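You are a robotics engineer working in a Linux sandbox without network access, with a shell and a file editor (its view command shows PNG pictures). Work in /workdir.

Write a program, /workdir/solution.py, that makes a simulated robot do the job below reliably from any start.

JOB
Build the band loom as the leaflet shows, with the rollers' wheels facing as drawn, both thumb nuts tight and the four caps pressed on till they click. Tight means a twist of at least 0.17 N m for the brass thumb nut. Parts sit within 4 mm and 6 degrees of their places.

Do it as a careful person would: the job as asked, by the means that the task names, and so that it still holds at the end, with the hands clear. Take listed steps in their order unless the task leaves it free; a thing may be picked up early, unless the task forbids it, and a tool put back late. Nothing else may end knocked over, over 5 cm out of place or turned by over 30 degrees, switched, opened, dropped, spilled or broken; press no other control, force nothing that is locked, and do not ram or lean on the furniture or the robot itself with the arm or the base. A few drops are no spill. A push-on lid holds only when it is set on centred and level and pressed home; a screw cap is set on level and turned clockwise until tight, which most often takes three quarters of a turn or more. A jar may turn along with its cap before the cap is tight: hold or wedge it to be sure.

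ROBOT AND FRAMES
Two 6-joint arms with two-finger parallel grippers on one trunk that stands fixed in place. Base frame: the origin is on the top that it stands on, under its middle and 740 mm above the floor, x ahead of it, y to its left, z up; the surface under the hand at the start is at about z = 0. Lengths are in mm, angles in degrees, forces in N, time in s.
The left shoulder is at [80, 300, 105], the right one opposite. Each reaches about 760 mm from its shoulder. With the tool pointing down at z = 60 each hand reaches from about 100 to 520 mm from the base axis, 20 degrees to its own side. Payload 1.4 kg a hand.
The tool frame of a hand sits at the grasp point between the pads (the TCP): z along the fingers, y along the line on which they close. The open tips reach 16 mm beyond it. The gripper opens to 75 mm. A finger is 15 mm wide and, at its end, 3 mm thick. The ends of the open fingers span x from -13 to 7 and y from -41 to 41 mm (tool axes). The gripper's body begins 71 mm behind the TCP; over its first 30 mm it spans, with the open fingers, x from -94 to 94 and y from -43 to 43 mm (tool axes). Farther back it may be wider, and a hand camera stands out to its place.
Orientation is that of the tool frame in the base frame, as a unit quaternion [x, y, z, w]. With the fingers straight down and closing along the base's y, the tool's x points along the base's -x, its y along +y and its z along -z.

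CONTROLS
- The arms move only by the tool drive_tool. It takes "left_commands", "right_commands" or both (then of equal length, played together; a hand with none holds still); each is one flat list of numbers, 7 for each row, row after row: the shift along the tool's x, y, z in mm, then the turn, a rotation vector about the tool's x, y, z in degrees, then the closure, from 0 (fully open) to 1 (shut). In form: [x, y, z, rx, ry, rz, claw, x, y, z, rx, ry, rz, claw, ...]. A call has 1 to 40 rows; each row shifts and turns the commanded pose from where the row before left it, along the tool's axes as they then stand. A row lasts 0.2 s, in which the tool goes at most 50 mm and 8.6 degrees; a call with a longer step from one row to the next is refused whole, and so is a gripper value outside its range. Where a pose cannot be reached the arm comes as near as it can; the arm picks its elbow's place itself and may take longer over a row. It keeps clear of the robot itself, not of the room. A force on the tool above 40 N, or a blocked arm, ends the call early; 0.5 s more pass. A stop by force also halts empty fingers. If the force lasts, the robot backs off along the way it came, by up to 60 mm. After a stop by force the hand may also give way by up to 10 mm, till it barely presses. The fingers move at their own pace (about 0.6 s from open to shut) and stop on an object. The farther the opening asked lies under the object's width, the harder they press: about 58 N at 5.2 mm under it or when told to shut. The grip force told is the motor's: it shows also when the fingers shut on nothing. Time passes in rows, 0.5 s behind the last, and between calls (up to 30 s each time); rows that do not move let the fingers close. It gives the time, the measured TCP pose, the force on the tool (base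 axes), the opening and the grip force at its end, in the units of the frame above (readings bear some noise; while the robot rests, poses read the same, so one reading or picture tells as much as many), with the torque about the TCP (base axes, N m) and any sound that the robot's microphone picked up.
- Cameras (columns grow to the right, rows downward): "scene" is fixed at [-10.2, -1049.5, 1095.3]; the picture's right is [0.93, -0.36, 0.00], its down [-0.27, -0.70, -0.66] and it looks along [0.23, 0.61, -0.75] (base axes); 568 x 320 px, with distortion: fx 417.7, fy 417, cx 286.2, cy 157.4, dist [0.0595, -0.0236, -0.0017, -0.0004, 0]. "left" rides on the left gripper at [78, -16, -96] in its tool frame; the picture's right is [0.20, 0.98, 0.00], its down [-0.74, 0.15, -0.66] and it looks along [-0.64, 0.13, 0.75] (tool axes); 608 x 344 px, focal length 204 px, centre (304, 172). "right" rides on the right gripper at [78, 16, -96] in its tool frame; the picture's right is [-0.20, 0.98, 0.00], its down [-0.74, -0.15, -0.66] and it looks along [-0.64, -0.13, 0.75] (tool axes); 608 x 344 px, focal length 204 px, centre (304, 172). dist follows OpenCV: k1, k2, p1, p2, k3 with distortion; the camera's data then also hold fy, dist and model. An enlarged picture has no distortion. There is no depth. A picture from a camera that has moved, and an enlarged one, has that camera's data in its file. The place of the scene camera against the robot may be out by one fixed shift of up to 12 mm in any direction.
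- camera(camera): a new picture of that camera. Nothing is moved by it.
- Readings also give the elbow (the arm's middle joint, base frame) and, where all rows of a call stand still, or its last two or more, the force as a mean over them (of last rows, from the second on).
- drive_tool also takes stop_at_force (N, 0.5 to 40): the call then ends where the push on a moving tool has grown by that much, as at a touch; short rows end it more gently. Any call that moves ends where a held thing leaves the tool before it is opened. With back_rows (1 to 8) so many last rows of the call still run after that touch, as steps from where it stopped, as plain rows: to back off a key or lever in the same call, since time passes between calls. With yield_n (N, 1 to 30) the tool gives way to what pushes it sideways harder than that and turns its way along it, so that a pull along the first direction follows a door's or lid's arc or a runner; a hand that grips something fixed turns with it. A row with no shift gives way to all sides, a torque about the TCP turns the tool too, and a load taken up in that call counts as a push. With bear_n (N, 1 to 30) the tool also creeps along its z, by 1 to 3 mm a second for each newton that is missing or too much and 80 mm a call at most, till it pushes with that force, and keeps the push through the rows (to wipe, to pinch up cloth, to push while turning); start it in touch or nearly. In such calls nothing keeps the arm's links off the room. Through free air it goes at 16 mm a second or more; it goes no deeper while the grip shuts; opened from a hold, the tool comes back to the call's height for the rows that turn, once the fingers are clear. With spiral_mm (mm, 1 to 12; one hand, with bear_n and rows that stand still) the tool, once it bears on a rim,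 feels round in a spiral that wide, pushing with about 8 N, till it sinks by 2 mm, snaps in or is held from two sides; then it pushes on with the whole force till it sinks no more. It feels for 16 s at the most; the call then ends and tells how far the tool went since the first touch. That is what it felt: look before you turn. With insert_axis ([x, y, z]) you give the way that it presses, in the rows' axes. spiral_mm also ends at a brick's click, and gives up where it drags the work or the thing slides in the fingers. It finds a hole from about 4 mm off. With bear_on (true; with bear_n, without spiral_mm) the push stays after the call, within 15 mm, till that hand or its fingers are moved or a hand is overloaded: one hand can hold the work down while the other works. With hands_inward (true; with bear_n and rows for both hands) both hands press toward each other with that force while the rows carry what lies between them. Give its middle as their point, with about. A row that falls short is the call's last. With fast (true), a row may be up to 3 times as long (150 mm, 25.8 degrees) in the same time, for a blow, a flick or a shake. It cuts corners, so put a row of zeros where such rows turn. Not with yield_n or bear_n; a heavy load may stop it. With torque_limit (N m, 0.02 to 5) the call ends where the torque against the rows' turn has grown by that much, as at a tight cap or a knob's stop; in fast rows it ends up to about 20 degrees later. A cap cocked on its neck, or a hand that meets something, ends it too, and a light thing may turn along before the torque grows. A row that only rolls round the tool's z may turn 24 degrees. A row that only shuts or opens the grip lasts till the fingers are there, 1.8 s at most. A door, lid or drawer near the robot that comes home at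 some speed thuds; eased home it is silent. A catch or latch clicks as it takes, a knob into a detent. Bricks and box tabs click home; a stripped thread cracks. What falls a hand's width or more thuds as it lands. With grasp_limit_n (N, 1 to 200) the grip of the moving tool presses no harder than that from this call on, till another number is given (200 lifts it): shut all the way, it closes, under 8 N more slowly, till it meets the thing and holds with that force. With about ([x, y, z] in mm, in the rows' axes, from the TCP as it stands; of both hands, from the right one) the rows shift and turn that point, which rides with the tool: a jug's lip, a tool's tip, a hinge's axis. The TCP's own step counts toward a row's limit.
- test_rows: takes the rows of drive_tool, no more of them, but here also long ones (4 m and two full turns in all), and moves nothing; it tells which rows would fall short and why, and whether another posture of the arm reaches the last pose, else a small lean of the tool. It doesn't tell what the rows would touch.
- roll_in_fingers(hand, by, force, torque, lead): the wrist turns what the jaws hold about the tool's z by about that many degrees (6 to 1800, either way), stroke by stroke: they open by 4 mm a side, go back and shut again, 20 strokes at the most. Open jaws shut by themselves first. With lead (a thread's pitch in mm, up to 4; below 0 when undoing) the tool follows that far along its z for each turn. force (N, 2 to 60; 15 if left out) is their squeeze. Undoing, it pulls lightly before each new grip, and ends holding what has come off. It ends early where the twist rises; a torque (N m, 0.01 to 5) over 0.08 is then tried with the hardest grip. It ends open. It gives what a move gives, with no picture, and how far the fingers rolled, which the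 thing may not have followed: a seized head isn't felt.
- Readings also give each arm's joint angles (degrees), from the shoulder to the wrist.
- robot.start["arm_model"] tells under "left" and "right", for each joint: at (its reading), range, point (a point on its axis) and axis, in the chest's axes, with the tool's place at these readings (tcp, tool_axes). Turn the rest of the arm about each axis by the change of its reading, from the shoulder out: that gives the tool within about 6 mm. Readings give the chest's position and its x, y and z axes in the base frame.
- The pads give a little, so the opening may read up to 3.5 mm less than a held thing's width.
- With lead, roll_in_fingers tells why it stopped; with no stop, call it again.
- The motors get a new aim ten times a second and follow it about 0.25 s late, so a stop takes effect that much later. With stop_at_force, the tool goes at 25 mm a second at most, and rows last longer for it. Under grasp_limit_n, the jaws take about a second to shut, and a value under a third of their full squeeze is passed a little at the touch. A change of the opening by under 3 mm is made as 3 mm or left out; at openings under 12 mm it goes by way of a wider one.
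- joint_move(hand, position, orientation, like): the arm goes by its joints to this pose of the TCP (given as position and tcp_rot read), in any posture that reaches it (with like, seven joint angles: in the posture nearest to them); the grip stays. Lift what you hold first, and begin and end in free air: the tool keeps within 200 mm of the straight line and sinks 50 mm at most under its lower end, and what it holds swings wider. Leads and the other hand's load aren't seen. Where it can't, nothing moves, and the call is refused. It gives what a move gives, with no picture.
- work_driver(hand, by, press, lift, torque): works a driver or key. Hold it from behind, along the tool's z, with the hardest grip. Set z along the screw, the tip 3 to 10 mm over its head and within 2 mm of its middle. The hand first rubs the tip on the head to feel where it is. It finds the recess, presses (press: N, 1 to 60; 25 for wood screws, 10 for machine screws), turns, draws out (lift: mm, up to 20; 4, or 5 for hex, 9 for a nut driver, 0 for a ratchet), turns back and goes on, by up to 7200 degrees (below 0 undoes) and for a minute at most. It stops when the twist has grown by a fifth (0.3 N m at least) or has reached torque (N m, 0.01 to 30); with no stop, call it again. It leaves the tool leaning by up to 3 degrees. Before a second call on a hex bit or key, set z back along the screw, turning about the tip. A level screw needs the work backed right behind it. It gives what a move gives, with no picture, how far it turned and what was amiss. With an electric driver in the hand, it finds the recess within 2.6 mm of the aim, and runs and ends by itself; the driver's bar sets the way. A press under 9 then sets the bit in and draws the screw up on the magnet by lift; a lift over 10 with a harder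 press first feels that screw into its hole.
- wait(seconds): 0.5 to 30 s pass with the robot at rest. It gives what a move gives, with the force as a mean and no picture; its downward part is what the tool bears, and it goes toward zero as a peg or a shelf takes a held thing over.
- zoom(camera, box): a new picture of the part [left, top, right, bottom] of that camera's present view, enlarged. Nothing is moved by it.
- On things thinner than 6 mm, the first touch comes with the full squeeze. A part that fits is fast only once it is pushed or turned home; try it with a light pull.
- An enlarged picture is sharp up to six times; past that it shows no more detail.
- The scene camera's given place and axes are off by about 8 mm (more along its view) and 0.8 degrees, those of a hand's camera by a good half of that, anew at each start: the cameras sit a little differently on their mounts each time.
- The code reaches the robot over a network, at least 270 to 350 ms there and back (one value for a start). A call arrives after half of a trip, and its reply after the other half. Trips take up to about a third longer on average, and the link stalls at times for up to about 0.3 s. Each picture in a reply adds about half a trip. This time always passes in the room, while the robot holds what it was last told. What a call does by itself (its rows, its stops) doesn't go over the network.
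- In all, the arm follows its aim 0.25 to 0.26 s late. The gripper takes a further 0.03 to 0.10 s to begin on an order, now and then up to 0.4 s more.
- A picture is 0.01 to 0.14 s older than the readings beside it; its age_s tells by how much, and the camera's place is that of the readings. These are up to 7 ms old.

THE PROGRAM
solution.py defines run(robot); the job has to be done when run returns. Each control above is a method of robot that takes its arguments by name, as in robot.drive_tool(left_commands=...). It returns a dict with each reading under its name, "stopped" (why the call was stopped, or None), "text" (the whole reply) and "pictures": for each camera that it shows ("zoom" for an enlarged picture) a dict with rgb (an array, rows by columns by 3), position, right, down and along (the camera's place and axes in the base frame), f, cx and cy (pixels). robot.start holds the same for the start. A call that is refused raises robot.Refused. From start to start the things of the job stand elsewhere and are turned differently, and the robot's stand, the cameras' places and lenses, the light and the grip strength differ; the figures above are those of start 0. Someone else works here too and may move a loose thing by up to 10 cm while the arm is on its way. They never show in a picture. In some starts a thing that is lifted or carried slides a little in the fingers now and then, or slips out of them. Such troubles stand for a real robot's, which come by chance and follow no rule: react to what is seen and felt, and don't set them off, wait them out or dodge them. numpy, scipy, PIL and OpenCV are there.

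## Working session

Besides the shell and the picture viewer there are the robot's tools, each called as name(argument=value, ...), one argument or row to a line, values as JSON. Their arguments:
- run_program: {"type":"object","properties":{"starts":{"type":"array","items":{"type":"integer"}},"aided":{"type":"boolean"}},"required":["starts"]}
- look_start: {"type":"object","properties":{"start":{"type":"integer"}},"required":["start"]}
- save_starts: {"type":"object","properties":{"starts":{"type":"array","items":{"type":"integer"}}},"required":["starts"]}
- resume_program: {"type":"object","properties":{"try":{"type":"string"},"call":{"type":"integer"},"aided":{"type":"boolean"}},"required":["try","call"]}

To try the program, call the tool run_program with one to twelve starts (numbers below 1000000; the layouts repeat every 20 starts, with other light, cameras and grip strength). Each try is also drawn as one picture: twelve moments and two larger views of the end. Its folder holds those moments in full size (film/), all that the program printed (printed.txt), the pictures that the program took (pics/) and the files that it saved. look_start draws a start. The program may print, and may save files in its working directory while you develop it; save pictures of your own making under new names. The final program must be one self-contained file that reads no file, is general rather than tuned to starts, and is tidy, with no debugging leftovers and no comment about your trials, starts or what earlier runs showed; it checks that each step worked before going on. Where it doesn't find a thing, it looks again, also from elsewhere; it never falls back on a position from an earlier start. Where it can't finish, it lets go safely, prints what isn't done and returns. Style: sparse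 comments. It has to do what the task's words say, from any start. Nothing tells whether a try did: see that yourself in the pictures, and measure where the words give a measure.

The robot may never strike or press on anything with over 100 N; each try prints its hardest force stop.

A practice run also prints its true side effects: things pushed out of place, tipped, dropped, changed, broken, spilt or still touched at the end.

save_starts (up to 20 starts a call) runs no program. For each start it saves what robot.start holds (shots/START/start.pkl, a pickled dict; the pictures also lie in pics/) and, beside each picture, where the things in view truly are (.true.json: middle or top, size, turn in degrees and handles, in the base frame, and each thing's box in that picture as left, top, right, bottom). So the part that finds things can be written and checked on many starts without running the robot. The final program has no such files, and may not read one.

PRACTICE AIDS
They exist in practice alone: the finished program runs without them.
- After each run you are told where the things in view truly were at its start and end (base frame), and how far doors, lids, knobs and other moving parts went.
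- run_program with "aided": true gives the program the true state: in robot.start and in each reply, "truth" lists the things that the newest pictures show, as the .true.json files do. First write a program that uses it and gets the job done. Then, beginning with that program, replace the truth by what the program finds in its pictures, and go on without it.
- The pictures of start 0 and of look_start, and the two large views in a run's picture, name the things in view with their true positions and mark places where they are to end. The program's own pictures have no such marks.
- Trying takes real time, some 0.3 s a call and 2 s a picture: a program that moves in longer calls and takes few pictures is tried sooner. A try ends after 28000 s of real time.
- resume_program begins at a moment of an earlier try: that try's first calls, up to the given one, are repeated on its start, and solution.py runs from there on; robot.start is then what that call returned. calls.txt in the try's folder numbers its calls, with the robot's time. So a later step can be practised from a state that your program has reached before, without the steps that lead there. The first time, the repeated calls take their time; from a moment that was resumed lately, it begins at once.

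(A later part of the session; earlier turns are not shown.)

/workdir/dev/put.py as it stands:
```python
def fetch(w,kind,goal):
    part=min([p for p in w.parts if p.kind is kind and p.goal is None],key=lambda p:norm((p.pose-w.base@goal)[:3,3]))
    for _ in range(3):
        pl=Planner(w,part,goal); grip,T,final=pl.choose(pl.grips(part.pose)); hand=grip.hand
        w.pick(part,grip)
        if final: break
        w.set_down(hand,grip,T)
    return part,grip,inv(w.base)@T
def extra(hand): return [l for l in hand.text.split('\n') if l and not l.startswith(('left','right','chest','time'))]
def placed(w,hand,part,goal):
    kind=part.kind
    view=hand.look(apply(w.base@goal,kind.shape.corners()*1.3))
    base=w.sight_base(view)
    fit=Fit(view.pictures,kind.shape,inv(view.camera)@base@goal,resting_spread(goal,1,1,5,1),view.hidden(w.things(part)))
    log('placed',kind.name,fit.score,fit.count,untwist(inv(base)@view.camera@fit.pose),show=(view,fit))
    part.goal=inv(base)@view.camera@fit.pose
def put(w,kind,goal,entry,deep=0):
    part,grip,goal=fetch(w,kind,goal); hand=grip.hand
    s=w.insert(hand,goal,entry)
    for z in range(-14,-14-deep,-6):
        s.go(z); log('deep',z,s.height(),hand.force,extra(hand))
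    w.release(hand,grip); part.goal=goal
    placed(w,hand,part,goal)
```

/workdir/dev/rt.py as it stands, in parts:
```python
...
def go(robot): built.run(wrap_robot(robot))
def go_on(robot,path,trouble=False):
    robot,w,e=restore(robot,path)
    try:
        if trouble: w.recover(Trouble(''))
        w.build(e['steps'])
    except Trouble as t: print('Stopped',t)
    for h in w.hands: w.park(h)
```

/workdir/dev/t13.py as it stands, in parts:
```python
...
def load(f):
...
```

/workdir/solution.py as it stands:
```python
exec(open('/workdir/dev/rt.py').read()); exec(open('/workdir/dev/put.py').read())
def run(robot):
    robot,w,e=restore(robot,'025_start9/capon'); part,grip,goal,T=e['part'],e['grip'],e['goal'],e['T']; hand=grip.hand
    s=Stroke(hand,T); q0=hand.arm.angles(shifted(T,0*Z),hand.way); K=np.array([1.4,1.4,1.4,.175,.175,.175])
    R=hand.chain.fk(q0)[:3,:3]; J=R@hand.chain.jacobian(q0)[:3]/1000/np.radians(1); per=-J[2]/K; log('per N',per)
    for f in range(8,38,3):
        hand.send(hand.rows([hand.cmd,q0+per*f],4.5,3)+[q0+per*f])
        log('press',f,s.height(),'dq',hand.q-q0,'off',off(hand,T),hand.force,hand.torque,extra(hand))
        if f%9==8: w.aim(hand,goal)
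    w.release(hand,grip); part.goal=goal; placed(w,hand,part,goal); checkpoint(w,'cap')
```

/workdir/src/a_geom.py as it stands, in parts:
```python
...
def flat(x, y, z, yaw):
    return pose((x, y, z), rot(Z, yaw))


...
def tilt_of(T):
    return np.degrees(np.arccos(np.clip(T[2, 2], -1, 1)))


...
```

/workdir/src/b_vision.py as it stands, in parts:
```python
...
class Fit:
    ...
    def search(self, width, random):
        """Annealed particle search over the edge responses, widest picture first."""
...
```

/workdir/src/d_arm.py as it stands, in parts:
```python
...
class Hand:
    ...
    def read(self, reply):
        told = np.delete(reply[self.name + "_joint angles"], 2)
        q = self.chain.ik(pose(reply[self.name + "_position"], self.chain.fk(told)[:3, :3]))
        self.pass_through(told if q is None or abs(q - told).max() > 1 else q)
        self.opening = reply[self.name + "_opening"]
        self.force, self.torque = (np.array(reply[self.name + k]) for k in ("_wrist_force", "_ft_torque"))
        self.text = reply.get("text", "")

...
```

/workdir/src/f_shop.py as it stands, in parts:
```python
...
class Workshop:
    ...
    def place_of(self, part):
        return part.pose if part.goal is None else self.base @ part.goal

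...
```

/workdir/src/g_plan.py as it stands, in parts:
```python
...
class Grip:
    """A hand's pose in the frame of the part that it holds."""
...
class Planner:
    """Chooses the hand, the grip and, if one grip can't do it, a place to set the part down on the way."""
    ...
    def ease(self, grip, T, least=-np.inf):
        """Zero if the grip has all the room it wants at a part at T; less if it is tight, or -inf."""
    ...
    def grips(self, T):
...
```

```bash
cd /workdir && cat src/h_hand.py src/i_job.py; cat dev/devlog.py dev/replay.py dev/offl.py tools/fits.py
```

```text
def backed(T, distance):
    return T @ pose(-distance * Z)


class Stroke:
    """Moves a tool up and down over the pose T, and learns by how much the joints lag on the way down."""

    def __init__(self, hand, T):
        self.hand, self.T, self.asked = hand, T, 0.0
        down = self.angles(0) - self.angles(20)
        self.lead = np.sign(down) * hand.FRICTION * (abs(down) > 0.6)

    def angles(self, height):
        q = self.hand.arm.angles(shifted(self.T, height * Z), self.hand.way)
        if self.hand.chain.margin(q) < -2:
            raise Trouble("out of reach")
        return q

    def height(self):
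        return ((self.hand.tool - self.T) @ self.hand.in_tool)[2, 3]

    def miss(self):
        """How far the part's foot is off sideways, at its worst corner."""
        corners = self.hand.load.kind.shape.corners()
        here, there = (apply(T @ self.hand.in_tool, corners) for T in (self.hand.tool, self.T))
        return norm((here - there)[there[:, 2] < there[:, 2].min() + 6, :2]).max()

    def go(self, *heights):
        commands = [self.hand.cmd]
        for height in heights:
            commands += self.hand.rows([commands[-1], self.angles(height) + self.lead], 4.5, 3)
            commands.append(commands[-1])
        self.asked = heights[-1]
        self.hand.send(commands[1:])

    def steer(self, T, gain, nudge=np.zeros(3)):
        """Takes a new aim, moved by the nudge in x, y and yaw."""
        self.lead += gain * (self.angles(self.asked) - self.hand.q)
        T = T @ self.hand.in_tool
        self.T = pose(T[:3, 3] + nudge * (1, 1, 0), rot(Z, 0.5 * nudge[2]) @ T[:3, :3]) @ inv(self.hand.in_tool)
        log("steer", self.height(), "miss", self.miss())

    def sink(self):
        """Goes down, with a light push, for as long as the part follows."""
        while True:
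            before = self.height()
            self.go(max(before - 11, -8))
            log("  sink", before, self.height(), self.miss(), self.hand.force)
            if self.asked == -8 or before - self.height() < 2.5:
                return

    def press(self, force):
        q = self.angles(0)
        q = q + force * self.hand.bearing(q)
        self.hand.send(self.hand.rows([self.hand.cmd, q], 4.5, 3) + [q])


class Handler(Workshop):
    """Picks parts up, carries them and feels them into their places."""

    def sight_part(self, hand, part, shift, turn):
        """Corrects the pose of a part that lies before the hand; marks it as lost if it isn't there."""
        kind, T, covers = part.kind, part.pose, self.things(part)
        view = hand.look(apply(T, kind.shape.corners() + shift * np.sign(kind.shape.corners())))
        for wide in (False, True):
            if wide:
                middle, yaws = apply(T, kind.mark) * (1, 1, 0), np.arange(-24, 25, 8)
                T = match(view, kind, pose(T[2, 3] * Z, T[:3, :3]), middle, 24, covers, yaws)[1]
                if T is None:
                    break
            fit = Fit(view.pictures, kind.shape, inv(view.camera) @ T, resting_spread(T, shift, turn, 2, 1), view.hidden(covers))
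            colour, _ = colour_match(view, kind, fit.pose, covers)
            log("part", kind.name, round(fit.score, 2), fit.count, round(colour, 2), untwist(inv(part.pose) @ view.camera @ fit.pose), show=(view, fit))
            if fit.score > 0.68 and colour > 0.4:
                part.pose = view.camera @ fit.pose
                return
        part.lost = True
        raise Trouble(f"the {kind.name} is not where it was")

    def sight_load(self, view):
        """Measures how the held part sits in the fingers, where it may have slid."""
        hand, fits = view.hand, []
        if not hand.holds(hand.hold.width):
            raise Trouble(f"the {hand.load.kind.name} is not held as it should be")
        for slack in (0.6, 2.5):
            spread = adjoint(inv(hand.in_tool)) @ np.diag([2.5 * slack, 0.5, 2.5 * slack, 0.7, 3 * slack, 0.7])
            fits.append(Fit(view.pictures, hand.load.kind.shape, inv(hand.mount) @ hand.in_tool, spread, view.hidden(self.things())))
        fit = fits[int(fits[1].score > fits[0].score + 0.06)]
        log("load", [round(f.score, 2) for f in fits], fit.count, untwist(hand.mount @ fit.pose @ inv(hand.in_tool)), show=(view, fit))
        if fit.score < 0.55:
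            raise Trouble(f"the {hand.load.kind.name} is not seen in the fingers")
        hand.in_tool = hand.mount @ fit.pose

    def load_points(self, hand):
        return apply(hand.tool @ hand.in_tool, hand.load.kind.shape.corners())

    def pick(self, part, grip):
        hand, planned = grip.hand, part.pose
        self.park(self.hands[hand is self.left])
        self.travel(hand, hand.angles(backed(planned @ grip.pose, grip.stand_off)), 75)
        self.sight_part(hand, part, 5, 4)
        if gap(planned, part.pose)[0] > 12 or gap(planned, part.pose)[1] > 12:
            raise Trouble(f"the {part.kind.name} lies otherwise than planned")
        hand.sync()
        hand.line(backed(part.pose @ grip.pose, grip.stand_off - 15))
        self.sight_part(hand, part, 2, 2)
        T = part.pose @ grip.pose
        hand.line(backed(T, grip.stand_off - 18), opening=grip.opening)
        hand.line(backed(T, 1.5))
        hand.settle(T, 0.8, 0.6)
        hand.set_opening(0)
        log("shut", hand.opening, untwist(inv(T) @ hand.tool))
        if not hand.holds(grip.width):
            self.let_go(hand, grip)
            raise Trouble(f"the fingers missed the {part.kind.name}")
        centred = inv(grip.pose)
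        hand.load, hand.hold = part, grip
        hand.in_tool = shifted(centred, (inv(hand.tool) @ part.pose - centred)[:3, 3] * (1, 0, 1))
        hand.line(shifted(hand.tool, 40 * Z))
        self.sight_load(hand.look(self.load_points(hand)))

    def let_go(self, hand, grip):
        hand.relax()
        hand.load = None
        hand.set_opening(grip.opening)
        hand.line(backed(hand.tool, grip.stand_off))

    def set_down(self, hand, T):
        """Stands the held part on the table."""
        part = hand.load
        self.travel(hand, hand.angles(shifted(T @ inv(hand.in_tool), 30 * Z)))
        self.sight_load(hand.look(self.load_points(hand)))
        stroke = Stroke(hand, T @ inv(hand.in_tool))
        stroke.go(20, 8)
        stroke.steer(stroke.T, 0.8)
        stroke.go(-5)
        log("down", stroke.height())
        stands = hand.tool @ hand.in_tool
        part.pose = flat(*stands[:2, 3], T[2, 3], yaw_of(stands @ inv(T))) @ pose(R=T[:3, :3])
        self.let_go(hand, hand.hold)
        self.sight_part(hand, part, 3, 3)

    def aim(self, hand, goal):
        """Looks at the base and the held part together; gives the tool's pose that puts the part at the goal."""
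        around = apply(self.base, goal[:3, 3] * (1, 1, 0) + block((-45, 45), (-45, 45), (DECK,)))
        view = hand.look(np.r_[self.load_points(hand), around])
        self.sight_load(view)
        base = self.sight_base(view)
        log("off", untwist(inv(base @ goal) @ hand.tool @ hand.in_tool))
        return base @ goal @ inv(hand.in_tool)

    def insert(self, hand, goal, entry, inside, tries=16):
        """Feels the held part in till it is less than inside above the goal. Where it lands on a rim, it is lifted and aimed anew."""
        self.travel(hand, hand.angles(shifted(self.base @ goal @ inv(hand.in_tool), (entry + 25) * Z)))
        hand.sync()
        stroke, level = Stroke(hand, self.aim(hand, goal)), entry
        for k in range(tries):
            nudge = self.random.normal(size=3) * np.clip(0.15 * (k - 3), 0, 0.8)
            stroke.go(*level + np.array((18, 6) if level > entry - 3 else (8, 4)))
            stroke.steer(self.aim(hand, goal), 0.8 if k < 2 else 0.5, nudge)
            if stroke.miss() > 1.5 and k % 4 < 3:
                continue
            stroke.sink()
            stroke.T = self.aim(hand, goal)
            level = min(stroke.height(), entry)
            log("sunk", level)
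            if level < inside:
                return stroke
        raise Trouble(f"the {hand.load.kind.name} does not go in")

    def sight_fitted(self, hand, part):
        """Measures a built-in part against the base: (its pose on the base, its pose as seen)."""
        shape = part.kind.shape
        view = hand.look(apply(self.place_of(part), shape.corners() * 1.3))
        base = self.sight_base(view)
        spread = resting_spread(part.goal, 1.2, 0.01 if part.kind is NUT else 1, 3, 1.2)
        fit = Fit(view.pictures, shape, inv(view.camera) @ base @ part.goal, spread, view.hidden(self.things(part)))
        seen = view.camera @ fit.pose
        log("fitted", part.kind.name, fit.score, fit.count, untwist(inv(base) @ seen), show=(view, fit))
        if fit.score < 0.6:
            part.pose, part.goal, part.lost = self.place_of(part), None, True
            raise Trouble(f"the {part.kind.name} is not in its place")
        return inv(base) @ seen, seen
class Step:
    """A step of the leaflet. The part begins to go in at entry above its place, and is in below inside."""

    def __init__(self, kind, place, entry, inside=2.0):
        self.kind, self.goal, self.entry, self.inside, self.part, self.done = kind, pose(place), entry, inside, None, False


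def leaflet():
    return [Step(BAR, (-66, 0, 71.0), 21),
            *[Step(NUT, (*at, 83.2), 9.2, 7.7) for at in STUDS],
            *[Step(POST, (*at, 53.3), 16.7) for at in POST_SLOTS],
            Step(GREEN, (-135, 0, 65.3), 49), Step(RED, (135, 0, 65.3), 49),
            *[Step(CAP, (*at, 100.1), 8.7, 5.6) for at in POST_SLOTS],
            Step(COMB, (*COMB_SLOT, 45.6), 17.4), Step(PACK, (*CARD_SLOT, 35.6), 17.4)]


class Builder(Handler):
    """Works through the leaflet and puts right what goes wrong on the way."""
    TIGHT = 0.5  # N m as read; about 0.1 of that is the wrist's own friction

    def turn(self, hand, T, axis, first, last, **options):
        """Swings the tool clockwise about an upright axis; it is at T where the angle is zero."""
        angles = np.linspace(first, last, 1 + int(np.ceil(abs(last - first) / 7)))[1:]
        hand.follow([hand.angles(flat(*axis, -a) @ pose(-axis) @ T) for a in angles], turn=7.8, **options)

    def screw_stroke(self, hand, T, axis, span, seating):
        """One stroke on the held nut: (how far it turned, whether it is tight). The push keeps the base from turning along."""
        turned = 0
        if not seating:
            try:
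                self.turn(hand, T, axis, 0, span, push=3, torque_limit=0.35)
                return span, False
            except Stopped as stop:
                log("stop", stop)
                return np.clip(wrap(yaw_of(T @ inv(hand.tool)) - span / 2) + span / 2, 0, span), False
        while turned < span:
            turned += 10
            self.turn(hand, T, axis, turned - 10, turned, push=13)
            log("  twist", turned, hand.torque, (hand.cmd - hand.q)[5], hand.force)
            if hand.torque[2] > self.TIGHT and (hand.cmd - hand.q)[5] * hand.side < -2.2:
                return turned, True
        return turned, False

    def screw(self, hand, step, yaw, span, stroke=None):
        """Turns the nut down its stud till it is tight. With a stroke, the hand still holds the nut that it has put on."""
        part, axis = step.part, self.place_of(step.part)[:3, 3]
        T, turned, heights = flat(*axis, yaw) @ ON_NUT, 0, []
        if stroke:
            T, axis = shifted(stroke.T, stroke.height() * Z), (stroke.T @ hand.in_tool)[:3, 3]
            turned, _ = self.screw_stroke(hand, T, axis, span, False)
        for _ in range(4500 // span):
            hand.relax()
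            hand.load = None
            hand.set_opening(44)
            if turned:
                self.turn(hand, shifted(T, 5 * Z), axis, turned, 0)
            hand.sync()
            part.goal, seen = self.sight_fitted(hand, part)
            heights.append(part.goal[2, 3] - step.goal[2, 3])
            if norm((part.goal - step.goal)[:2, 3]) > 3 or len(heights) * span > 900 and heights[-1] > 5.6:
                part.pose, part.goal = seen, None
                raise Trouble("the nut has not taken the thread")
            part.goal, axis = shifted(step.goal, heights[-1] * Z), seen[:3, 3]
            T = flat(*axis, yaw) @ ON_NUT
            hand.settle(T, 1.2, 1.0, 3)
            hand.set_opening(0)
            if not hand.holds(25):
                raise Trouble("the fingers missed the nut")
            turned, tight = self.screw_stroke(hand, T, axis, span, heights[-1] < span / 360 + 0.2)
            if tight:
                return self.let_go(hand, Grip(hand, NUT, ON_NUT, 25))
        raise Trouble("the nut does not get tight")

    def click(self, stroke):
        for force in range(11, 36, 3):
            stroke.press(force)
            if "snap" in stroke.hand.text or "click" in stroke.hand.text:
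                log("click", force)
                return True
        return False

    def fetch(self, step):
        """Takes a part for this step in a grip that can build it in, if need be by way of the table."""
        for _ in range(4):
            loose = [p for p in self.parts if p.kind is step.kind and p.goal is None]
            loose.sort(key=lambda p: (p is not step.part, norm((p.pose - self.base @ step.goal)[:3, 3])))
            for part in loose:
                planner = Planner(self, part, step.goal)
                grip, T, final = planner.choose(planner.grips(part.pose))
                if grip:
                    break
            else:
                raise Trouble(f"no {step.kind.name} is within reach")
            step.part, goal = part, inv(self.base) @ T
            self.pick(part, grip)
            if final:
                return grip.hand, goal, planner
            self.set_down(grip.hand, T)
        raise Trouble(f"no good grip on the {step.kind.name}")

    def work(self, step):
        hand, goal, planner = self.fetch(step)
        part, stroke = step.part, self.insert(hand, goal, step.entry, step.inside)
        if step.kind is CAP and not self.click(stroke):
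            raise Trouble("the cap does not click")
        if step.kind is NUT:
            part.goal = shifted(step.goal, stroke.height() * Z)
            self.screw(hand, step, *planner.sweeps[hand], stroke)
        else:
            part.goal = goal
            self.let_go(hand, hand.hold)
        measured, seen = self.sight_fitted(hand, part)
        if norm((measured - part.goal)[:3, 3]) > 3 or gap(measured, part.goal)[1] > 4.5:
            part.pose, part.goal = seen, None
            raise Trouble(f"the {part.kind.name} does not sit right")
        part.goal, step.done = measured, True

    def find(self, part):
        """Looks for a lost part, first round the place where it was last known."""
        self.parts.remove(part)
        for radius in (130, 260, 900):
            cells = TABLE[norm((TABLE - part.pose[:3, 3])[:, :2]) < radius]
            for hand in sorted(self.hands, key=lambda hand: -hand.side * (part.pose[1, 3] + 40)):
                self.park(self.hands[hand is self.left])
                views, cells = self.survey(hand, cells, 4)
                found = self.detect(part.kind, views, part.kind.rests)
                if found:
                    part.pose, part.lost = found[0], False
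                    return self.parts.append(part)
        self.parts.append(part)
        raise Trouble(f"the {part.kind.name} is lost")

    def recover(self, trouble):
        """Frees both hands and finds what has gone astray."""
        for hand in self.hands:
            part = hand.load
            if part and not hand.holds(hand.hold.width):
                part.pose, part.goal, part.lost, hand.load = hand.tool @ hand.in_tool, None, True, None
            elif part:
                hand.relax()
                hand.line(shifted(hand.tool, 40 * Z))
                planner = Planner(self, part, np.eye(4))
                places = (planner.direct([hand.hold], T, False)[2] for poses in planner.stations() for T in poses)
                part.goal = None
                self.set_down(hand, next((T for T in places if T is not None), part.pose))
        for part in [p for p in self.parts if p.lost]:
            self.find(part)

    def build(self, steps):
        for step in [step for step in steps if not step.done]:
            trouble = None
            for _ in range(6):
                try:
                    if trouble:
                        self.recover(trouble)
                    self.work(step)
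                    log("DONE", step.kind.name)
                    log("checkpoint", self, steps)
                    break
                except Trouble as error:
                    log("TROUBLE", error)
                    log("checkpoint", self, steps)
                    trouble = error
            else:
                raise trouble


def run(robot):
    builder, steps = Builder(robot), leaflet()
    try:
        builder.start_up()
        log("checkpoint", builder, steps)
        builder.build(steps)
    except Trouble as trouble:
        print("Stopped:", trouble)
    for hand in builder.hands:
        builder.park(hand)
    missing = [step.kind.name for step in steps if not step.done]
    print("Not done: " + ", ".join(missing) if missing else "The loom is built.")
import pickle, os, numpy as np, cv2, time
class Logged:
    """Wraps the robot; appends every call and reply to log.pkl (pictures as PNG)."""
    def __init__(self, robot, first=0):
        self._r=robot; self.start=robot.start; self.Refused=robot.Refused; self.n=first
        self._f=open('log.pkl','wb'); self._put('start',{},robot.start)
    def _put(self,name,kw,r):
        r=dict(r)
        if r.get('pictures'):
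            r['pictures']={c:{**p,'rgb':cv2.imencode('.png',np.asarray(p['rgb']))[1]} for c,p in r['pictures'].items()}
        pickle.dump((self.n,name,kw,r),self._f); self._f.flush()
    def note(self,tag,data):
        pickle.dump((self.n,'note',tag,data),self._f); self._f.flush()
    def __getattr__(self,name):
        fn=getattr(self._r,name)
        def call(**kw):
            self.n+=1
            try: r=fn(**kw)
            except self.Refused as e:
                self._put(name,kw,{'refused':str(e)}); raise
            self._put(name,kw,r); return r
        return call
def load(run):
    out=[]
    with open(os.path.join(run,'log.pkl'),'rb') as f:
        while True:
            try: n,name,kw,r=pickle.load(f)
            except EOFError: break
            if name!='note' and r.get('pictures'):
                for p in r['pictures'].values(): p['rgb']=cv2.imdecode(p['rgb'],1)
            out.append((n,name,kw,r))
    return out
exec(open('/workdir/dev/rt.py').read())
sys.path.insert(0,'/workdir/tools'); from sheet import sheet
def log(*a,show=None): pass
built.log=log
def overlay(pic,shape,T,hidden=None,scale=1,im=None,col=(0,0,255)):
    if im is None: im=cv2.resize(np.ascontiguousarray(pic.rgb[:,:,::-1]).astype(np.uint8),None,fx=scale,fy=scale,interpolation=cv2.INTER_CUBIC)
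    e=shape.seen_from(inv(T)[:3,3]); P=apply(T,e[:,0]); ok=P[:,2]>10
    if hidden: ok&=~hidden(P)
    for u,v in (pic.project(P[ok])+0.5)*scale-0.5:
        if abs(u)<1e4 and abs(v)<1e4: cv2.circle(im,(int(round(u*16)),int(round(v*16))),14,col,-1,cv2.LINE_AA,4)
    return im
def state(path): return pickle.load(open('/workdir/runs/'+path+'.pkl','rb'))[1]
_L={}
def calls(run):
    if run not in _L: _L[run]={n:(name,kw,r) for n,name,kw,r in devlog.load('/workdir/runs/'+run)}
    return _L[run]
def view_at(run,w,n):
    """view whose wide picture is call n"""
    L=calls(run); h=w.hands[L[n][1]['camera']=='right']; k=n
    while h.name+'_opening' not in L[k][2]: k-=1
    h.read(L[k][2]); h.way=np.zeros(6)
    data=[L[n-1][2]['pictures']['zoom']] if L[n-1][0]=='zoom' else []
    data.append(list(L[n][2]['pictures'].values())[0])
    return View(h,[Picture(d) for d in data])
exec(open('/workdir/dev/fload.py').read().replace("source('abcde')","source('abcdefg')"))
VERB=[True]
def log(*a,show=None):
    if VERB[0]: print('  ',*a)
class FakeRobot:
    def __init__(s,st): s.start=pickle.load(open(f'/workdir/shots/{st}/start.pkl','rb'))
def shop(f,cls=None):
    d=load2(f); w=(cls or Workshop)(FakeRobot(d['st'])); w.calibration=Calibration([h.arm for h in w.hands],d['base']); w.views=d['views']; w.st=d['st']
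    for h in w.hands: h.q=np.array([-45,-18,98,72,90,0.])
    return w
def cached(f,cls=None):
    w=shop(f,cls); c=pickle.load(open(f'/workdir/view/scene{w.st}.pkl','rb')); K={k.name:k for k in STOCK}
    w.rack,w.board=c['rack'],c['board']; w.parts=[Part(K[n],T) for n,T in c['parts']]; w.fence(); return w
import sys,glob,cv2,numpy as np
sys.path.insert(0,'/workdir/tools'); from sheet import sheet
run=glob.glob('/workdir/runs/'+sys.argv[1]+'*')[0]; wide='w' in sys.argv[2]
ims=[cv2.imread('%s/fits/%04d.jpg'%(run,int(n))) for n in sys.argv[3:]]
sheet([i if wide else np.ascontiguousarray(i[:,:608]) for i in ims],int(sys.argv[2].strip('w')),'/workdir/view/s.png',1.0,sys.argv[3:])
```

```bash
cd /workdir && cat > tools/build.py <<'EOF'
"""src/*.py -> solution.py without the log calls"""
import ast,glob,re,sys
src='\n\n'.join(open(f).read() for f in sorted(glob.glob('/workdir/src/*.py')))
lines=src.split('\n'); tree=ast.parse(src); drop=set()
def islog(s): return isinstance(s,ast.Expr) and isinstance(s.value,ast.Call) and getattr(s.value.func,'id','')=='log'
for node in ast.walk(tree):
    for field in ('body','orelse','finalbody'):
        body=getattr(node,field,None)
        if isinstance(body,list) and body:
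            logs=[s for s in body if islog(s)]
            assert len(logs)<len(body),('only log in block at',body[0].lineno,lines[body[0].lineno-1])
            for s in logs: drop|=set(range(s.lineno-1,s.end_lineno))
out='\n'.join(l for i,l in enumerate(lines) if i not in drop)
assert not re.search(r'(?<![\w.])log\(',out)
compile(out,'solution.py','exec')
open(sys.argv[1] if len(sys.argv)>1 else '/workdir/solution.py','w').write(out); print(len(out.split('\n')),'lines')
EOF
cat > tools/dev.sh <<'EOF'
#!/bin/bash
# dev.sh            -> whole job with logging;  dev.sh RUN/cN [True] -> go on from a checkpoint
if [ -z "$1" ]; then body="go(robot)"; else body="go_on(robot,'$1',trouble=${2:-False})"; fi
printf "exec(open('/workdir/dev/rt.py').read())\ndef run(robot): $body\n" > /workdir/solution.py
EOF
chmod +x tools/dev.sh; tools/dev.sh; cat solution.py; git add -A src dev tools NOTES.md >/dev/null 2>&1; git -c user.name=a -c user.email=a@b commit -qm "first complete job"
```

```text
exec(open('/workdir/dev/rt.py').read())
def run(robot): go(robot)
bash: git: command not found
```

run_program(
  starts=[9,0],
)

```text
start 9: the program ran to its end; ended at 338 s after 172 calls; force stops 0; side effects: none; picture: runs/027_start9/film.png
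truly, at the start (base frame, mm): notched loom post middle [262.0, 266.0, 54.0], turned -92.0 degrees; notched loom post middle [327.0, 264.0, 54.0], turned -92.0 degrees; notched loom post middle [259.0, 184.0, 54.0], turned -92.0 degrees; green cloth roller middle [316.0, -336.0, 30.0], turned -89.0 degrees; red warp roller middle [317.0, -408.0, 30.0], turned -89.0 degrees; white warp comb middle [433.0, 171.0, 47.0], turned -92.0 degrees; orange card pack middle [427.0, 255.0, 37.0], turned -92.0 degrees; brown clamp bar middle [324.0, -510.0, 6.0], turned 129.0 degrees; black post cap middle [182.0, -102.0, 10.0], turned 143.0 degrees; black post cap middle [221.0, -36.0, 10.0], turned -115.0 degrees; black post cap middle [508.0, -82.0, 10.0], turned -157.0 degrees; black post cap middle [479.0, -220.0, 10.0], turned 112.0 degrees; brass thumb nut middle [467.0, -134.0, 7.0], turned -159.0 degrees; brass thumb nut middle [478.0, -510.0, 7.0], turned 5.0 degrees; blue parts rack middle [365.0, 221.0, 10.0], turned -92.0 degrees; blue parts board middle [373.0, -371.0, 16.0], turned -89.0 degrees
truly, at the end (base frame, mm): notched loom post middle [262.0, 266.0, 54.0], turned -92.0 degrees; notched loom post middle [327.0, 264.0, 54.0], turned -92.0 degrees; notched loom post middle [259.0, 184.0, 54.0], turned -92.0 degrees; notched loom post middle [324.0, 182.0, 54.0], turned -92.0 degrees; green cloth roller middle [316.0, -336.0, 30.0], turned -89.0 degrees; red warp roller middle [317.0, -408.0, 30.0], turned -89.0 degrees; white warp comb middle [433.0, 171.0, 47.0], turned -92.0 degrees; orange card pack middle [427.0, 255.0, 37.0], turned -92.0 degrees; brown clamp bar middle [332.0, -25.0, 73.0], turned 90.0 degrees; black post cap middle [182.0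, -102.0, 10.0], turned 143.0 degrees; black post cap middle [221.0, -36.0, 10.0], turned -115.0 degrees; black post cap middle [508.0, -82.0, 10.0], turned -157.0 degrees; black post cap middle [479.0, -220.0, 10.0], turned 112.0 degrees; brass thumb nut middle [467.0, -134.0, 7.0], turned -159.0 degrees; brass thumb nut middle [478.0, -510.0, 7.0], turned 5.0 degrees; green round bead middle [332.0, 375.0, 17.0], turned -90.0 degrees
truly, parts that move: teal kit box left side turns from 90 (shut) to 0 (open) degrees: 0 at the start, 0 to 0 on the way, 0 at the end; teal kit box left back ear turns from 90 (shut) to 0 (open) degrees: 0 at the start, 0 to 0 on the way, 0 at the end
170 no nut is within reach
170 no nut is within reach
170 no nut is within reach
170 no nut is within reach
170 no nut is within reach
170 no nut is within reach
Stopped: no nut is within reach
Not done: nut, nut, post, post, post, post, green roller, red roller, cap, cap, cap, cap, comb, card pack

start 0: the program ran to its end; ended at 283 s after 141 calls; force stops 0; side effects: none; picture: runs/027_start0/film.png
truly, at the start (base frame, mm): notched loom post middle [272.0, 159.0, 54.0], turned -94.0 degrees; notched loom post middle [337.0, 155.0, 54.0], turned -94.0 degrees; notched loom post middle [267.0, 77.0, 54.0], turned -94.0 degrees; notched loom post middle [332.0, 73.0, 54.0], turned -94.0 degrees; green cloth roller middle [326.0, -438.0, 30.0], turned -90.0 degrees; red warp roller middle [326.0, -510.0, 30.0], turned -90.0 degrees; white warp comb middle [441.0, 59.0, 47.0], turned -94.0 degrees; orange card pack middle [436.0, 144.0, 37.0], turned -94.0 degrees; brown clamp bar middle [267.0, -613.0, 6.0], turned 95.0 degrees; black post cap middle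 [457.0, -64.0, 10.0], turned 93.0 degrees; black post cap middle [202.0, -182.0, 10.0], turned -66.0 degrees; black post cap middle [468.0, -285.0, 10.0], turned 172.0 degrees; black post cap middle [451.0, -616.0, 10.0], turned -23.0 degrees; brass thumb nut middle [484.0, -528.0, 15.0], turned 149.0 degrees; brass thumb nut middle [551.0, -555.0, 7.0], turned -97.0 degrees; wooden top ring middle [442.0, 330.0, 22.0], turned -90.0 degrees
truly, at the end (base frame, mm): notched loom post middle [272.0, 159.0, 54.0], turned -94.0 degrees; notched loom post middle [337.0, 155.0, 54.0], turned -94.0 degrees; notched loom post middle [267.0, 77.0, 54.0], turned -94.0 degrees; notched loom post middle [332.0, 73.0, 54.0], turned -94.0 degrees; green cloth roller middle [326.0, -438.0, 30.0], turned -90.0 degrees; red warp roller middle [326.0, -510.0, 30.0], turned -90.0 degrees; white warp comb middle [441.0, 59.0, 47.0], turned -94.0 degrees; orange card pack middle [436.0, 144.0, 37.0], turned -94.0 degrees; brown clamp bar middle [333.0, -124.0, 73.0], turned 90.0 degrees; black post cap middle [457.0, -64.0, 10.0], turned 93.0 degrees; black post cap middle [202.0, -182.0, 10.0], turned -66.0 degrees; black post cap middle [468.0, -285.0, 10.0], turned 172.0 degrees; black post cap middle [451.0, -616.0, 10.0], turned -23.0 degrees; brass thumb nut middle [484.0, -528.0, 15.0], turned 149.0 degrees; brass thumb nut middle [551.0, -555.0, 7.0], turned -97.0 degrees; brass dome nut middle [274.0, 385.0, 17.0], turned 90.0 degrees
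truly, parts that move: teal kit box left side turns from 90 (shut) to 0 (open) degrees: 0 at the start, 0 to 0 on the way, 0 at the end; teal kit box left back ear turns from 90 (shut) to 0 (open) degrees: 0 at the start, 0 to 0 on the way, 0 at the end
139 no nut is within reach
139 no nut is within reach
139 no nut is within reach
139 no nut is within reach
139 no nut is within reach
139 no nut is within reach
Stopped: no nut is within reach
Not done: nut, nut, post, post, post, post, green roller, red roller, cap, cap, cap, cap, comb, card pack
```

```bash
cd /workdir; cat runs/027_start9/log.txt | head -90; cat dev/t19.py dev/fload.py; ls view/*.pkl | head -30
```

```text
11 base right 0.97 652 [0.97, 0.72, 0.97, 0.72, 0.72, 0.97, 0.97, 0.72, 0.97, 0.72]
14 calib right 0.95 517 [-1.8   5.73 -1.17  0.6  -0.63  0.03]
17 calib right 0.95 468 [-3.54  0.2   1.49 -0.15  0.22  0.09]
20 calib right 0.99 291 [ 0.8   0.69  0.12 -0.02  0.12  0.03]
23 calib right 0.92 487 [-0.67  0.13  0.3   0.1   0.08 -0.01]
26 calib right 0.97 611 [ 0.22  0.6  -0.18 -0.03  0.02 -0.04]
29 calib right 0.99 554 [ 0.81  0.85  0.18  0.01  0.   -0.08]
52 calib left 1.0 351 [-6.16  0.73  1.11 -0.   -0.84  0.87]
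55 calib left 0.95 473 [ 0.83 -3.45 -3.28 -0.65  0.6  -0.44]
58 calib left 0.96 487 [ 2.05 -0.81  0.99  0.03 -0.11 -0.03]
61 calib left 0.95 418 [ 0.13 -0.07 -0.47  0.04 -0.06 -0.01]
64 calib left 0.96 483 [-0.4   0.42  0.35 -0.02 -0.08 -0.04]
67 calib left 0.95 460 [-0.38 -0.12  0.5   0.11 -0.09 -0.01]
70 calib left 0.96 374 [ 0.19 -0.18  0.09 -0.   -0.03  0.02]
87 trays [(1.0, array([ 372., -376.]), 92), (0.88, array([364., 220.]), 88), (0.48, array([632., 196.]), 158)]
87 racks [np.float64(0.44), np.float64(0.45), np.float64(0.47), np.float64(1.1)]
87 detect bar [(0.87, array([ 322., -514.,    6.])), (0.32, array([333., -10.,  29.]))]
87 detect nut [(0.86, array([ 476., -513.,    5.])), (0.83, array([ 465., -139.,    5.]))]
87 detect green roller [(0.83, array([ 319., -339.,   28.]))]
87 detect red roller [(0.81, array([ 321., -412.,   29.])), (0.47, array([ 285., -411.,   28.])), (0.4, array([ 234., -412.,   30.])), (0.38, array([ 261., -410.,   29.])), (0.36, array([ 357., -402.,   27.])), (0.33, array([ 358., -439.,   29.]))]
87 detect cap [(0.87, array([221., -40.,   9.])), (0.84, array([ 182., -106.,   10.])), (0.83, array([505., -87.,   9.])), (0.81, array([ 477., -224.,    9.])), (0.33, array([593.,  97.,  10.])), (0.31, array([ 277., -236.,   34.]))]
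87 plan bar [ 322. -514.    6.] ('right', 'final', 4.1, 8, 22)
91 part bar 1.0 96 0.96 [ 0.7  -0.76 -0.    0.14  0.14  0.3 ]
95 part bar 1.0 91 0.96 [-0.4   0.17 -0.25  0.01  0.09 -0.09]
102 shut 20.9 [ 0.53  1.12  0.98 -0.06  0.04 -0.  ]
105 load [1.0, 0.99] 74 [ 0.39 -0.11 -0.46  0.07 -0.29 -0.1 ]
110 load [1.0, 1.0] 74 [ 0.01  0.01 -0.04  0.01  0.11  0.01]
110 sight right 1.0 404 [ 1.29  0.74  0.53 -0.02 -0.13 -0.19]
110 off [ 2.99  1.47 46.69  0.17 -0.28  0.29]
113 load [1.0, 1.0] 74 [ 0.04  0.01 -0.02  0.03 -0.05 -0.  ]
113 sight right 1.0 431 [-0.09  0.1   0.85 -0.02 -0.08 -0.01]
113 off [ 1.43  3.03 21.48  0.83  0.47  0.27]
113 steer 21.48 miss 3.57
116 load [1.0, 1.0] 74 [-0.    0.01 -0.07  0.03  0.08  0.01]
116 sight right 1.0 404 [-0.24 -0.54  0.87  0.   -0.1   0.07]
116 off [ 1.06  0.36 25.54  0.46  0.06 -0.03]
116 steer 25.54 miss 1.2
117   sink 25.54 16.43 0.68 [1.9 3.5 1.2]
118   sink 16.43 8.57 0.42 [3.8 4.1 3.2]
119   sink 8.57 8.21 0.44 [4.2 4.8 6.1]
121 load [1.0, 1.0] 59 [-0.03 -0.02  0.02  0.01  0.01  0.  ]
121 sight right 0.99 422 [ 0.19  0.46  0.31  0.04 -0.22  0.1 ]
121 off [-0.48 -0.4   8.79 -0.43 -1.01 -0.33]
121 sunk 8.79
124 load [1.0, 1.0] 75 [ 0.01  0.03  0.03  0.    0.01 -0.01]
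124 sight right 1.0 412 [-0.05 -0.25  0.46  0.01 -0.27 -0.05]
124 off [-0.89 -0.44 18.58 -0.37 -1.04 -0.21]
124 steer 18.58 miss 1.01
125   sink 18.58 11.33 1.34 [ 0.4 -0.1  1.2]
126   sink 11.33 8.6 1.43 [0.4 1.1 4.9]
127   sink 8.6 8.49 1.47 [2.2 2.9 6.4]
129 load [0.98, 0.98] 56 [-0.   -0.   -0.08  0.    0.09  0.  ]
129 sight right 0.99 421 [ 0.23  0.43 -0.03  0.06 -0.25 -0.05]
129 off [-0.65 -0.39  8.79 -0.29 -1.04 -0.21]
129 sunk 8.79
132 load [0.99, 0.99] 74 [-0.02 -0.01  0.09  0.02 -0.03  0.01]
132 sight right 0.99 418 [ 0.08 -0.28  0.81  0.06 -0.23 -0.  ]
132 off [-0.79 -0.47 12.29 -0.16 -0.81 -0.2 ]
132 steer 12.29 miss 0.97
133   sink 12.29 8.44 0.89 [1.7 0.7 4.5]
134   sink 8.44 8.1 0.55 [3.6 3.2 7. ]
136 load [0.94, 0.94] 51 [ 0.01  0.   -0.12 -0.    0.14  0.02]
136 sight right 0.99 422 [-0.51  0.07  0.43  0.07 -0.21  0.01]
136 off [-0.75 -0.4   8.72 -0.16 -0.68 -0.15]
136 sunk 8.73
139 load [1.0, 1.0] 74 [ 0.01  0.    0.05  0.03 -0.03 -0.01]
139 sight right 1.0 416 [ 0.09 -0.26  0.55  0.07 -0.28  0.05]
139 off [-0.86 -0.43 15.24 -0.2  -0.59 -0.12]
139 steer 15.24 miss 1.06
140   sink 15.24 8.7 1.05 [ 0.  -1.4  2.6]
141   sink 8.7 8.42 0.64 [4.9 2.5 8.8]
143 load [0.96, 0.96] 50 [-0.03 -0.01 -0.07 -0.    0.14  0.01]
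143 sight right 0.99 411 [-0.48 -0.13  0.22  0.08 -0.2   0.03]
143 off [-0.72 -0.43  8.6   0.02  0.21  0.02]
143 sunk 8.6
146 load [0.99, 0.99] 74 [ 0.01  0.01  0.09  0.02 -0.03  0.  ]
146 sight right 0.99 408 [ 0.39  0.18  0.6   0.07 -0.19 -0.05]
146 off [-0.74 -0.45 14.37 -0.16  0.42  0.1 ]
146 steer 14.37 miss 0.31
147   sink 14.37 8.47 0.53 [4.8 4.2 6.5]
148   sink 8.47 7.97 0.65 [4.7 3.6 8.5]
150 load [1.0, 1.0] 52 [-0.11 -0.03 -0.04 -0.01  0.47 -0.05]
150 sight right 0.99 415 [-0.15 -0.03  0.17  0.02 -0.17  0.02]
150 off [-0.67 -0.49  8.46 -0.02  0.15  0.13]
150 sunk 8.46
153 load [0.97, 0.97] 75 [ 0.    0.02  0.05  0.02  0.01 -0.01]
153 sight right 0.99 410 [ 0.1   0.1   0.48  0.05 -0.2   0.02]
153 off [-0.55 -0.53 12.62  0.05  0.16  0.04]
153 steer 12.62 miss 1.09
154   sink 12.62 8.4 0.86 [3.5 3.2 7.2]
exec(open('/workdir/dev/offl.py').read())
G=[(BAR,pose((-66,0,70)))]+[(NUT,pose((*s,82.5))) for s in STUDS]+[(POST,pose((*s,52))) for s in POST_SLOTS]+[(GREEN,pose((-135,0,63))),(RED,pose((135,0,63)))]+[(CAP,pose((*s,99))) for s in POST_SLOTS]+[(COMB,pose((74,0,45))),(PACK,pose((8,0,35)))]
VERB[0]=False
for f in FILES[int(sys.argv[1])::int(sys.argv[2])]:
    t0=time.time(); w=cached(f); o=[]
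    for kind,g in G:
        part=min([p for p in w.parts if p.kind is kind and p.goal is None],key=lambda p:norm(p.pose[:3,3]-(w.base@g)[:3,3])); s=kind.name[:3]+':'
        for k in range(3):
            pl=Planner(w,part,g)
            try: grip,T,final=pl.choose(pl.grips(part.pose))
            except Trouble: s+='NONE(%d,%d)'%tuple(part.pose[:2,3]); break
            s+='%s%d%s'%(grip.hand.name[0].upper(),round(180-tilt_of(grip.pose)),'w' if grip.width!=HOLDS[kind][0][2] else ''); part.pose=T
            if final: break
            s+='>'
        part.goal=g; o.append(s)
    print(w.st,'%.0fs'%(time.time()-t0),' '.join(o),flush=True)
exec(open('/workdir/dev/t13.py').read().split('if __name__')[0].replace("source('abcd')","source('abcde')"))
import time
def samp(v,P):
    P=apply(inv(v.camera),P); p=v.pictures[-1]; u=p.project(P); ok=p.inside(u)&(P[:,2]>30)&~v.hidden()(P)
    return p.sample(u[ok][None])[0] if ok.any() else np.zeros((0,3))
def load2(f):
    d=load(f)
    top=apply(d['base'],np.r_[grid((-100,-90),(-25,25),10,24),grid((-40,60),(20,55),10,24),grid((90,160),(-25,25),10,24)])
    for h in('left','right'):
        V=[v for v in d['views'] if v.hand.name==h]
        c=np.concatenate([samp(v,top) for v in V]); w=np.median(c/c[:,1:2],0)/(1.15,1,.75)*np.median([np.percentile(v.pictures[0].rgb[:,:,1],85) for v in V])*.95
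        for v in V: v.hand.white=w.astype('f')
    return d
view/008_start11.pkl
view/008_start11b.pkl
view/008_start7.pkl
view/008_start7b.pkl
view/scene0.pkl
view/scene1.pkl
view/scene10.pkl
view/scene11.pkl
view/scene13.pkl
view/scene14.pkl
view/scene15.pkl
view/scene16.pkl
view/scene17.pkl
view/scene19.pkl
view/scene4.pkl
view/scene5.pkl
view/scene7.pkl
view/scene8.pkl
view/scene9.pkl
view/v13.pkl
```

```bash
cd /workdir && tail -22 runs/027_start9/log.txt; grep -v -E "^[0-9]+ (sight|load|part|calib)" runs/027_start0/log.txt; ls runs/027_start9
```

```text
165 sunk -0.36
170 sight right 0.94 647 [-0.49 -0.11  0.91  0.13  0.05  0.03]
170 fitted bar 0.92 122 [-65.95  -0.81  71.28  -0.31   1.06 179.91]
170 DONE bar
170 plan nut [ 465. -139.    5.] None
170 plan nut [ 476. -513.    5.] None
170 TROUBLE no nut is within reach
170 plan nut [ 465. -139.    5.] None
170 plan nut [ 476. -513.    5.] None
170 TROUBLE no nut is within reach
170 plan nut [ 465. -139.    5.] None
170 plan nut [ 476. -513.    5.] None
170 TROUBLE no nut is within reach
170 plan nut [ 465. -139.    5.] None
170 plan nut [ 476. -513.    5.] None
170 TROUBLE no nut is within reach
170 plan nut [ 465. -139.    5.] None
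170 plan nut [ 476. -513.    5.] None
170 TROUBLE no nut is within reach
170 plan nut [ 465. -139.    5.] None
170 plan nut [ 476. -513.    5.] None
170 TROUBLE no nut is within reach
11 base right 0.98 644 [0.98, 0.75, 0.98, 0.63, 0.98, 0.75, 0.4, 0.39, 0.39, 0.38]
78 trays [(0.98, array([ 408., -472.]), 90), (0.92, array([392., 120.]), 88), (0.45, array([648.,  96.]), 0)]
78 racks [np.float64(0.52), np.float64(0.64), np.float64(0.56), np.float64(1.03)]
78 detect bar [(0.88, array([ 297., -610.,    6.]))]
78 detect nut [(0.72, array([ 575., -549.,    7.])), (0.59, array([ 509., -524.,   13.]))]
78 detect green roller [(0.86, array([ 357., -433.,   29.]))]
78 detect red roller [(0.73, array([ 361., -505.,   29.])), (0.41, array([ 321., -507.,   29.])), (0.34, array([ 395., -518.,   30.]))]
78 detect cap [(0.86, array([ 224., -178.,   10.])), (0.8, array([476., -57.,   9.])), (0.8, array([ 481., -610.,   11.])), (0.71, array([ 489., -277.,    8.])), (0.33, array([614.,  30.,   7.])), (0.33, array([ 393., -490.,   18.]))]
78 plan bar [ 297. -610.    6.] ('right', 'final', 4.4, 8, 22)
93 shut 20.9 [-0.01 -0.15 -0.2  -0.16  0.09  0.07]
101 off [ 1.95  0.02 49.13 -0.27 -0.16  0.23]
104 off [ 0.56  2.3  25.59  0.33  0.13  0.24]
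104 steer 25.59 miss 2.47
107 off [ 0.16  0.69 26.42  0.08 -0.04  0.09]
107 steer 26.42 miss 0.72
108   sink 26.42 16.83 0.31 [1.8 1.6 1.3]
109   sink 16.83 8.73 0.55 [1.3 1.  2.5]
110   sink 8.73 8.27 0.74 [4.5 3.2 7.9]
112 off [-0.5  -0.26  8.73 -0.01 -0.39 -0.17]
112 sunk 8.73
115 off [-0.46 -0.33 13.81  0.1  -0.44 -0.16]
115 steer 13.81 miss 0.67
116   sink 13.81 8.1 1.08 [2.7 1.7 5.8]
117   sink 8.1 7.9 1.12 [4.5 2.  9.1]
119 off [-0.52 -0.33  8.55  0.1  -0.54 -0.15]
119 sunk 8.55
122 off [-0.52  0.09 11.88  0.19 -0.51 -0.12]
122 steer 11.88 miss 0.61
123   sink 11.88 8.08 0.3 [ 0.1 -0.1  4.8]
124   sink 8.08 8.07 0.38 [3.9 2.1 8.9]
126 off [-0.25 -0.33  8.5   0.12 -0.54 -0.12]
126 sunk 8.5
129 off [-0.35  0.13 13.94  0.21 -0.22 -0.17]
129 steer 13.94 miss 0.64
130   sink 13.94 8.45 0.63 [3.3 1.7 4.4]
131   sink 8.45 -0.31 0.58 [-0.4 -0.4  1.2]
132   sink -0.31 -0.75 0.41 [4.  2.2 6.9]
134 off [ 0.21 -0.15 -0.45  0.12 -0.31 -0.04]
134 sunk -0.45
139 fitted bar 1.0 62 [-65.99   0.21  70.52   0.02   0.31 180.  ]
139 DONE bar
139 plan nut [ 509. -524.   13.] None
139 plan nut [ 575. -549.    7.] None
139 TROUBLE no nut is within reach
139 plan nut [ 509. -524.   13.] None
139 plan nut [ 575. -549.    7.] None
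139 TROUBLE no nut is within reach
139 plan nut [ 509. -524.   13.] None
139 plan nut [ 575. -549.    7.] None
139 TROUBLE no nut is within reach
139 plan nut [ 509. -524.   13.] None
139 plan nut [ 575. -549.    7.] None
139 TROUBLE no nut is within reach
139 plan nut [ 509. -524.   13.] None
139 plan nut [ 575. -549.    7.] None
139 TROUBLE no nut is within reach
139 plan nut [ 509. -524.   13.] None
139 plan nut [ 575. -549.    7.] None
139 TROUBLE no nut is within reach
c170.pkl
c87.pkl
calls.txt
film
film.png
fits
log.pkl
log.txt
pics
printed.txt
solution.py
```

```bash
cd /workdir && cat > dev/t28.py <<'EOF'
exec(open('/workdir/dev/replay.py').read())
n,w,e=pickle.load(open('/workdir/runs/027_start9/c170.pkl','rb')); st=e['steps'][1]
for part in [p for p in w.parts if p.kind is NUT]:
    pl=Planner(w,part,st.goal); print(pl.sweeps.values()); g=pl.grips(part.pose); print(len(g),[(x.hand.name,round(x.merit,1),round(180-tilt_of(x.pose))) for x in g[:12]])
    for hand in w.hands:
        grip=Grip(hand,NUT,ON_NUT,25); print([round(pl.ease(grip, flat(*pl.goal[:3, 3], -10 * k)),1) for k in range(36)])
print([(p.kind.name,w.place_of(p)[:3,3].round()) for p in w.parts])
EOF
python3 dev/t28.py
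```

```text
dict_values([(0.0, 0), (0.0, 0)])
74 [('right', 0.0, 0), ('right', np.float64(-0.2), 0), ('right', -0.6, 8), ('right', -0.6, 8), ('right', -0.6, 8), ('right', -0.6, 8), ('right', -0.6, 8), ('right', -0.6, 8), ('right', -0.6, 8), ('right', -0.6, 8), ('right', np.float64(-0.6), 8), ('right', np.float64(-0.6), 8)]
[-inf, -inf, -inf, -inf, -inf, -inf, -inf, -inf, -inf, -inf, -inf, -inf, -inf, -inf, -inf, -inf, -inf, -inf, -inf, -inf, -inf, -inf, -inf, -inf, -inf, -inf, -inf, -inf, -inf, -inf, -inf, -inf, -inf, -inf, -inf, -inf]
[-inf, -inf, -inf, -inf, -inf, -inf, -inf, -inf, -inf, -inf, -inf, -inf, -inf, -inf, -inf, -inf, -inf, -inf, -inf, -inf, np.float64(-4.0), -inf, -inf, -inf, -inf, -inf, -inf, -inf, -inf, -inf, -inf, -inf, -inf, -inf, -inf, -inf]
dict_values([(0.0, 0), (0.0, 0)])
87 [('right', 0.0, 0), ('right', 0.0, 0), ('right', 0.0, 0), ('right', 0.0, 0), ('right', 0.0, 0), ('right', 0.0, 0), ('right', 0.0, 0), ('right', 0.0, 0), ('right', np.float64(-0.2), 0), ('right', np.float64(-0.5), 0), ('right', -0.6, 8), ('right', -0.6, 8)]
[-inf, -inf, -inf, -inf, -inf, -inf, -inf, -inf, -inf, -inf, -inf, -inf, -inf, -inf, -inf, -inf, -inf, -inf, -inf, -inf, -inf, -inf, -inf, -inf, -inf, -inf, -inf, -inf, -inf, -inf, -inf, -inf, -inf, -inf, -inf, -inf]
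[-inf, -inf, -inf, -inf, -inf, -inf, -inf, -inf, -inf, -inf, -inf, -inf, -inf, -inf, -inf, -inf, -inf, -inf, -inf, -inf, np.float64(-4.0), -inf, -inf, -inf, -inf, -inf, -inf, -inf, -inf, -inf, -inf, -inf, -inf, -inf, -inf, -inf]
[('post', array([259., 181.,  54.])), ('post', array([262., 263.,  54.])), ('post', array([324., 179.,  54.])), ('post', array([327., 261.,  54.])), ('card pack', array([427., 251.,  37.])), ('comb', array([434., 167.,  47.])), ('bar', array([331., -28.,  71.])), ('nut', array([ 476., -513.,    5.])), ('nut', array([ 465., -139.,    5.])), ('green roller', array([ 319., -339.,   28.])), ('red roller', array([ 321., -412.,   29.])), ('cap', array([221., -40.,   9.])), ('cap', array([ 182., -106.,   10.])), ('cap', array([505., -87.,   9.])), ('cap', array([ 477., -224.,    9.]))]
```

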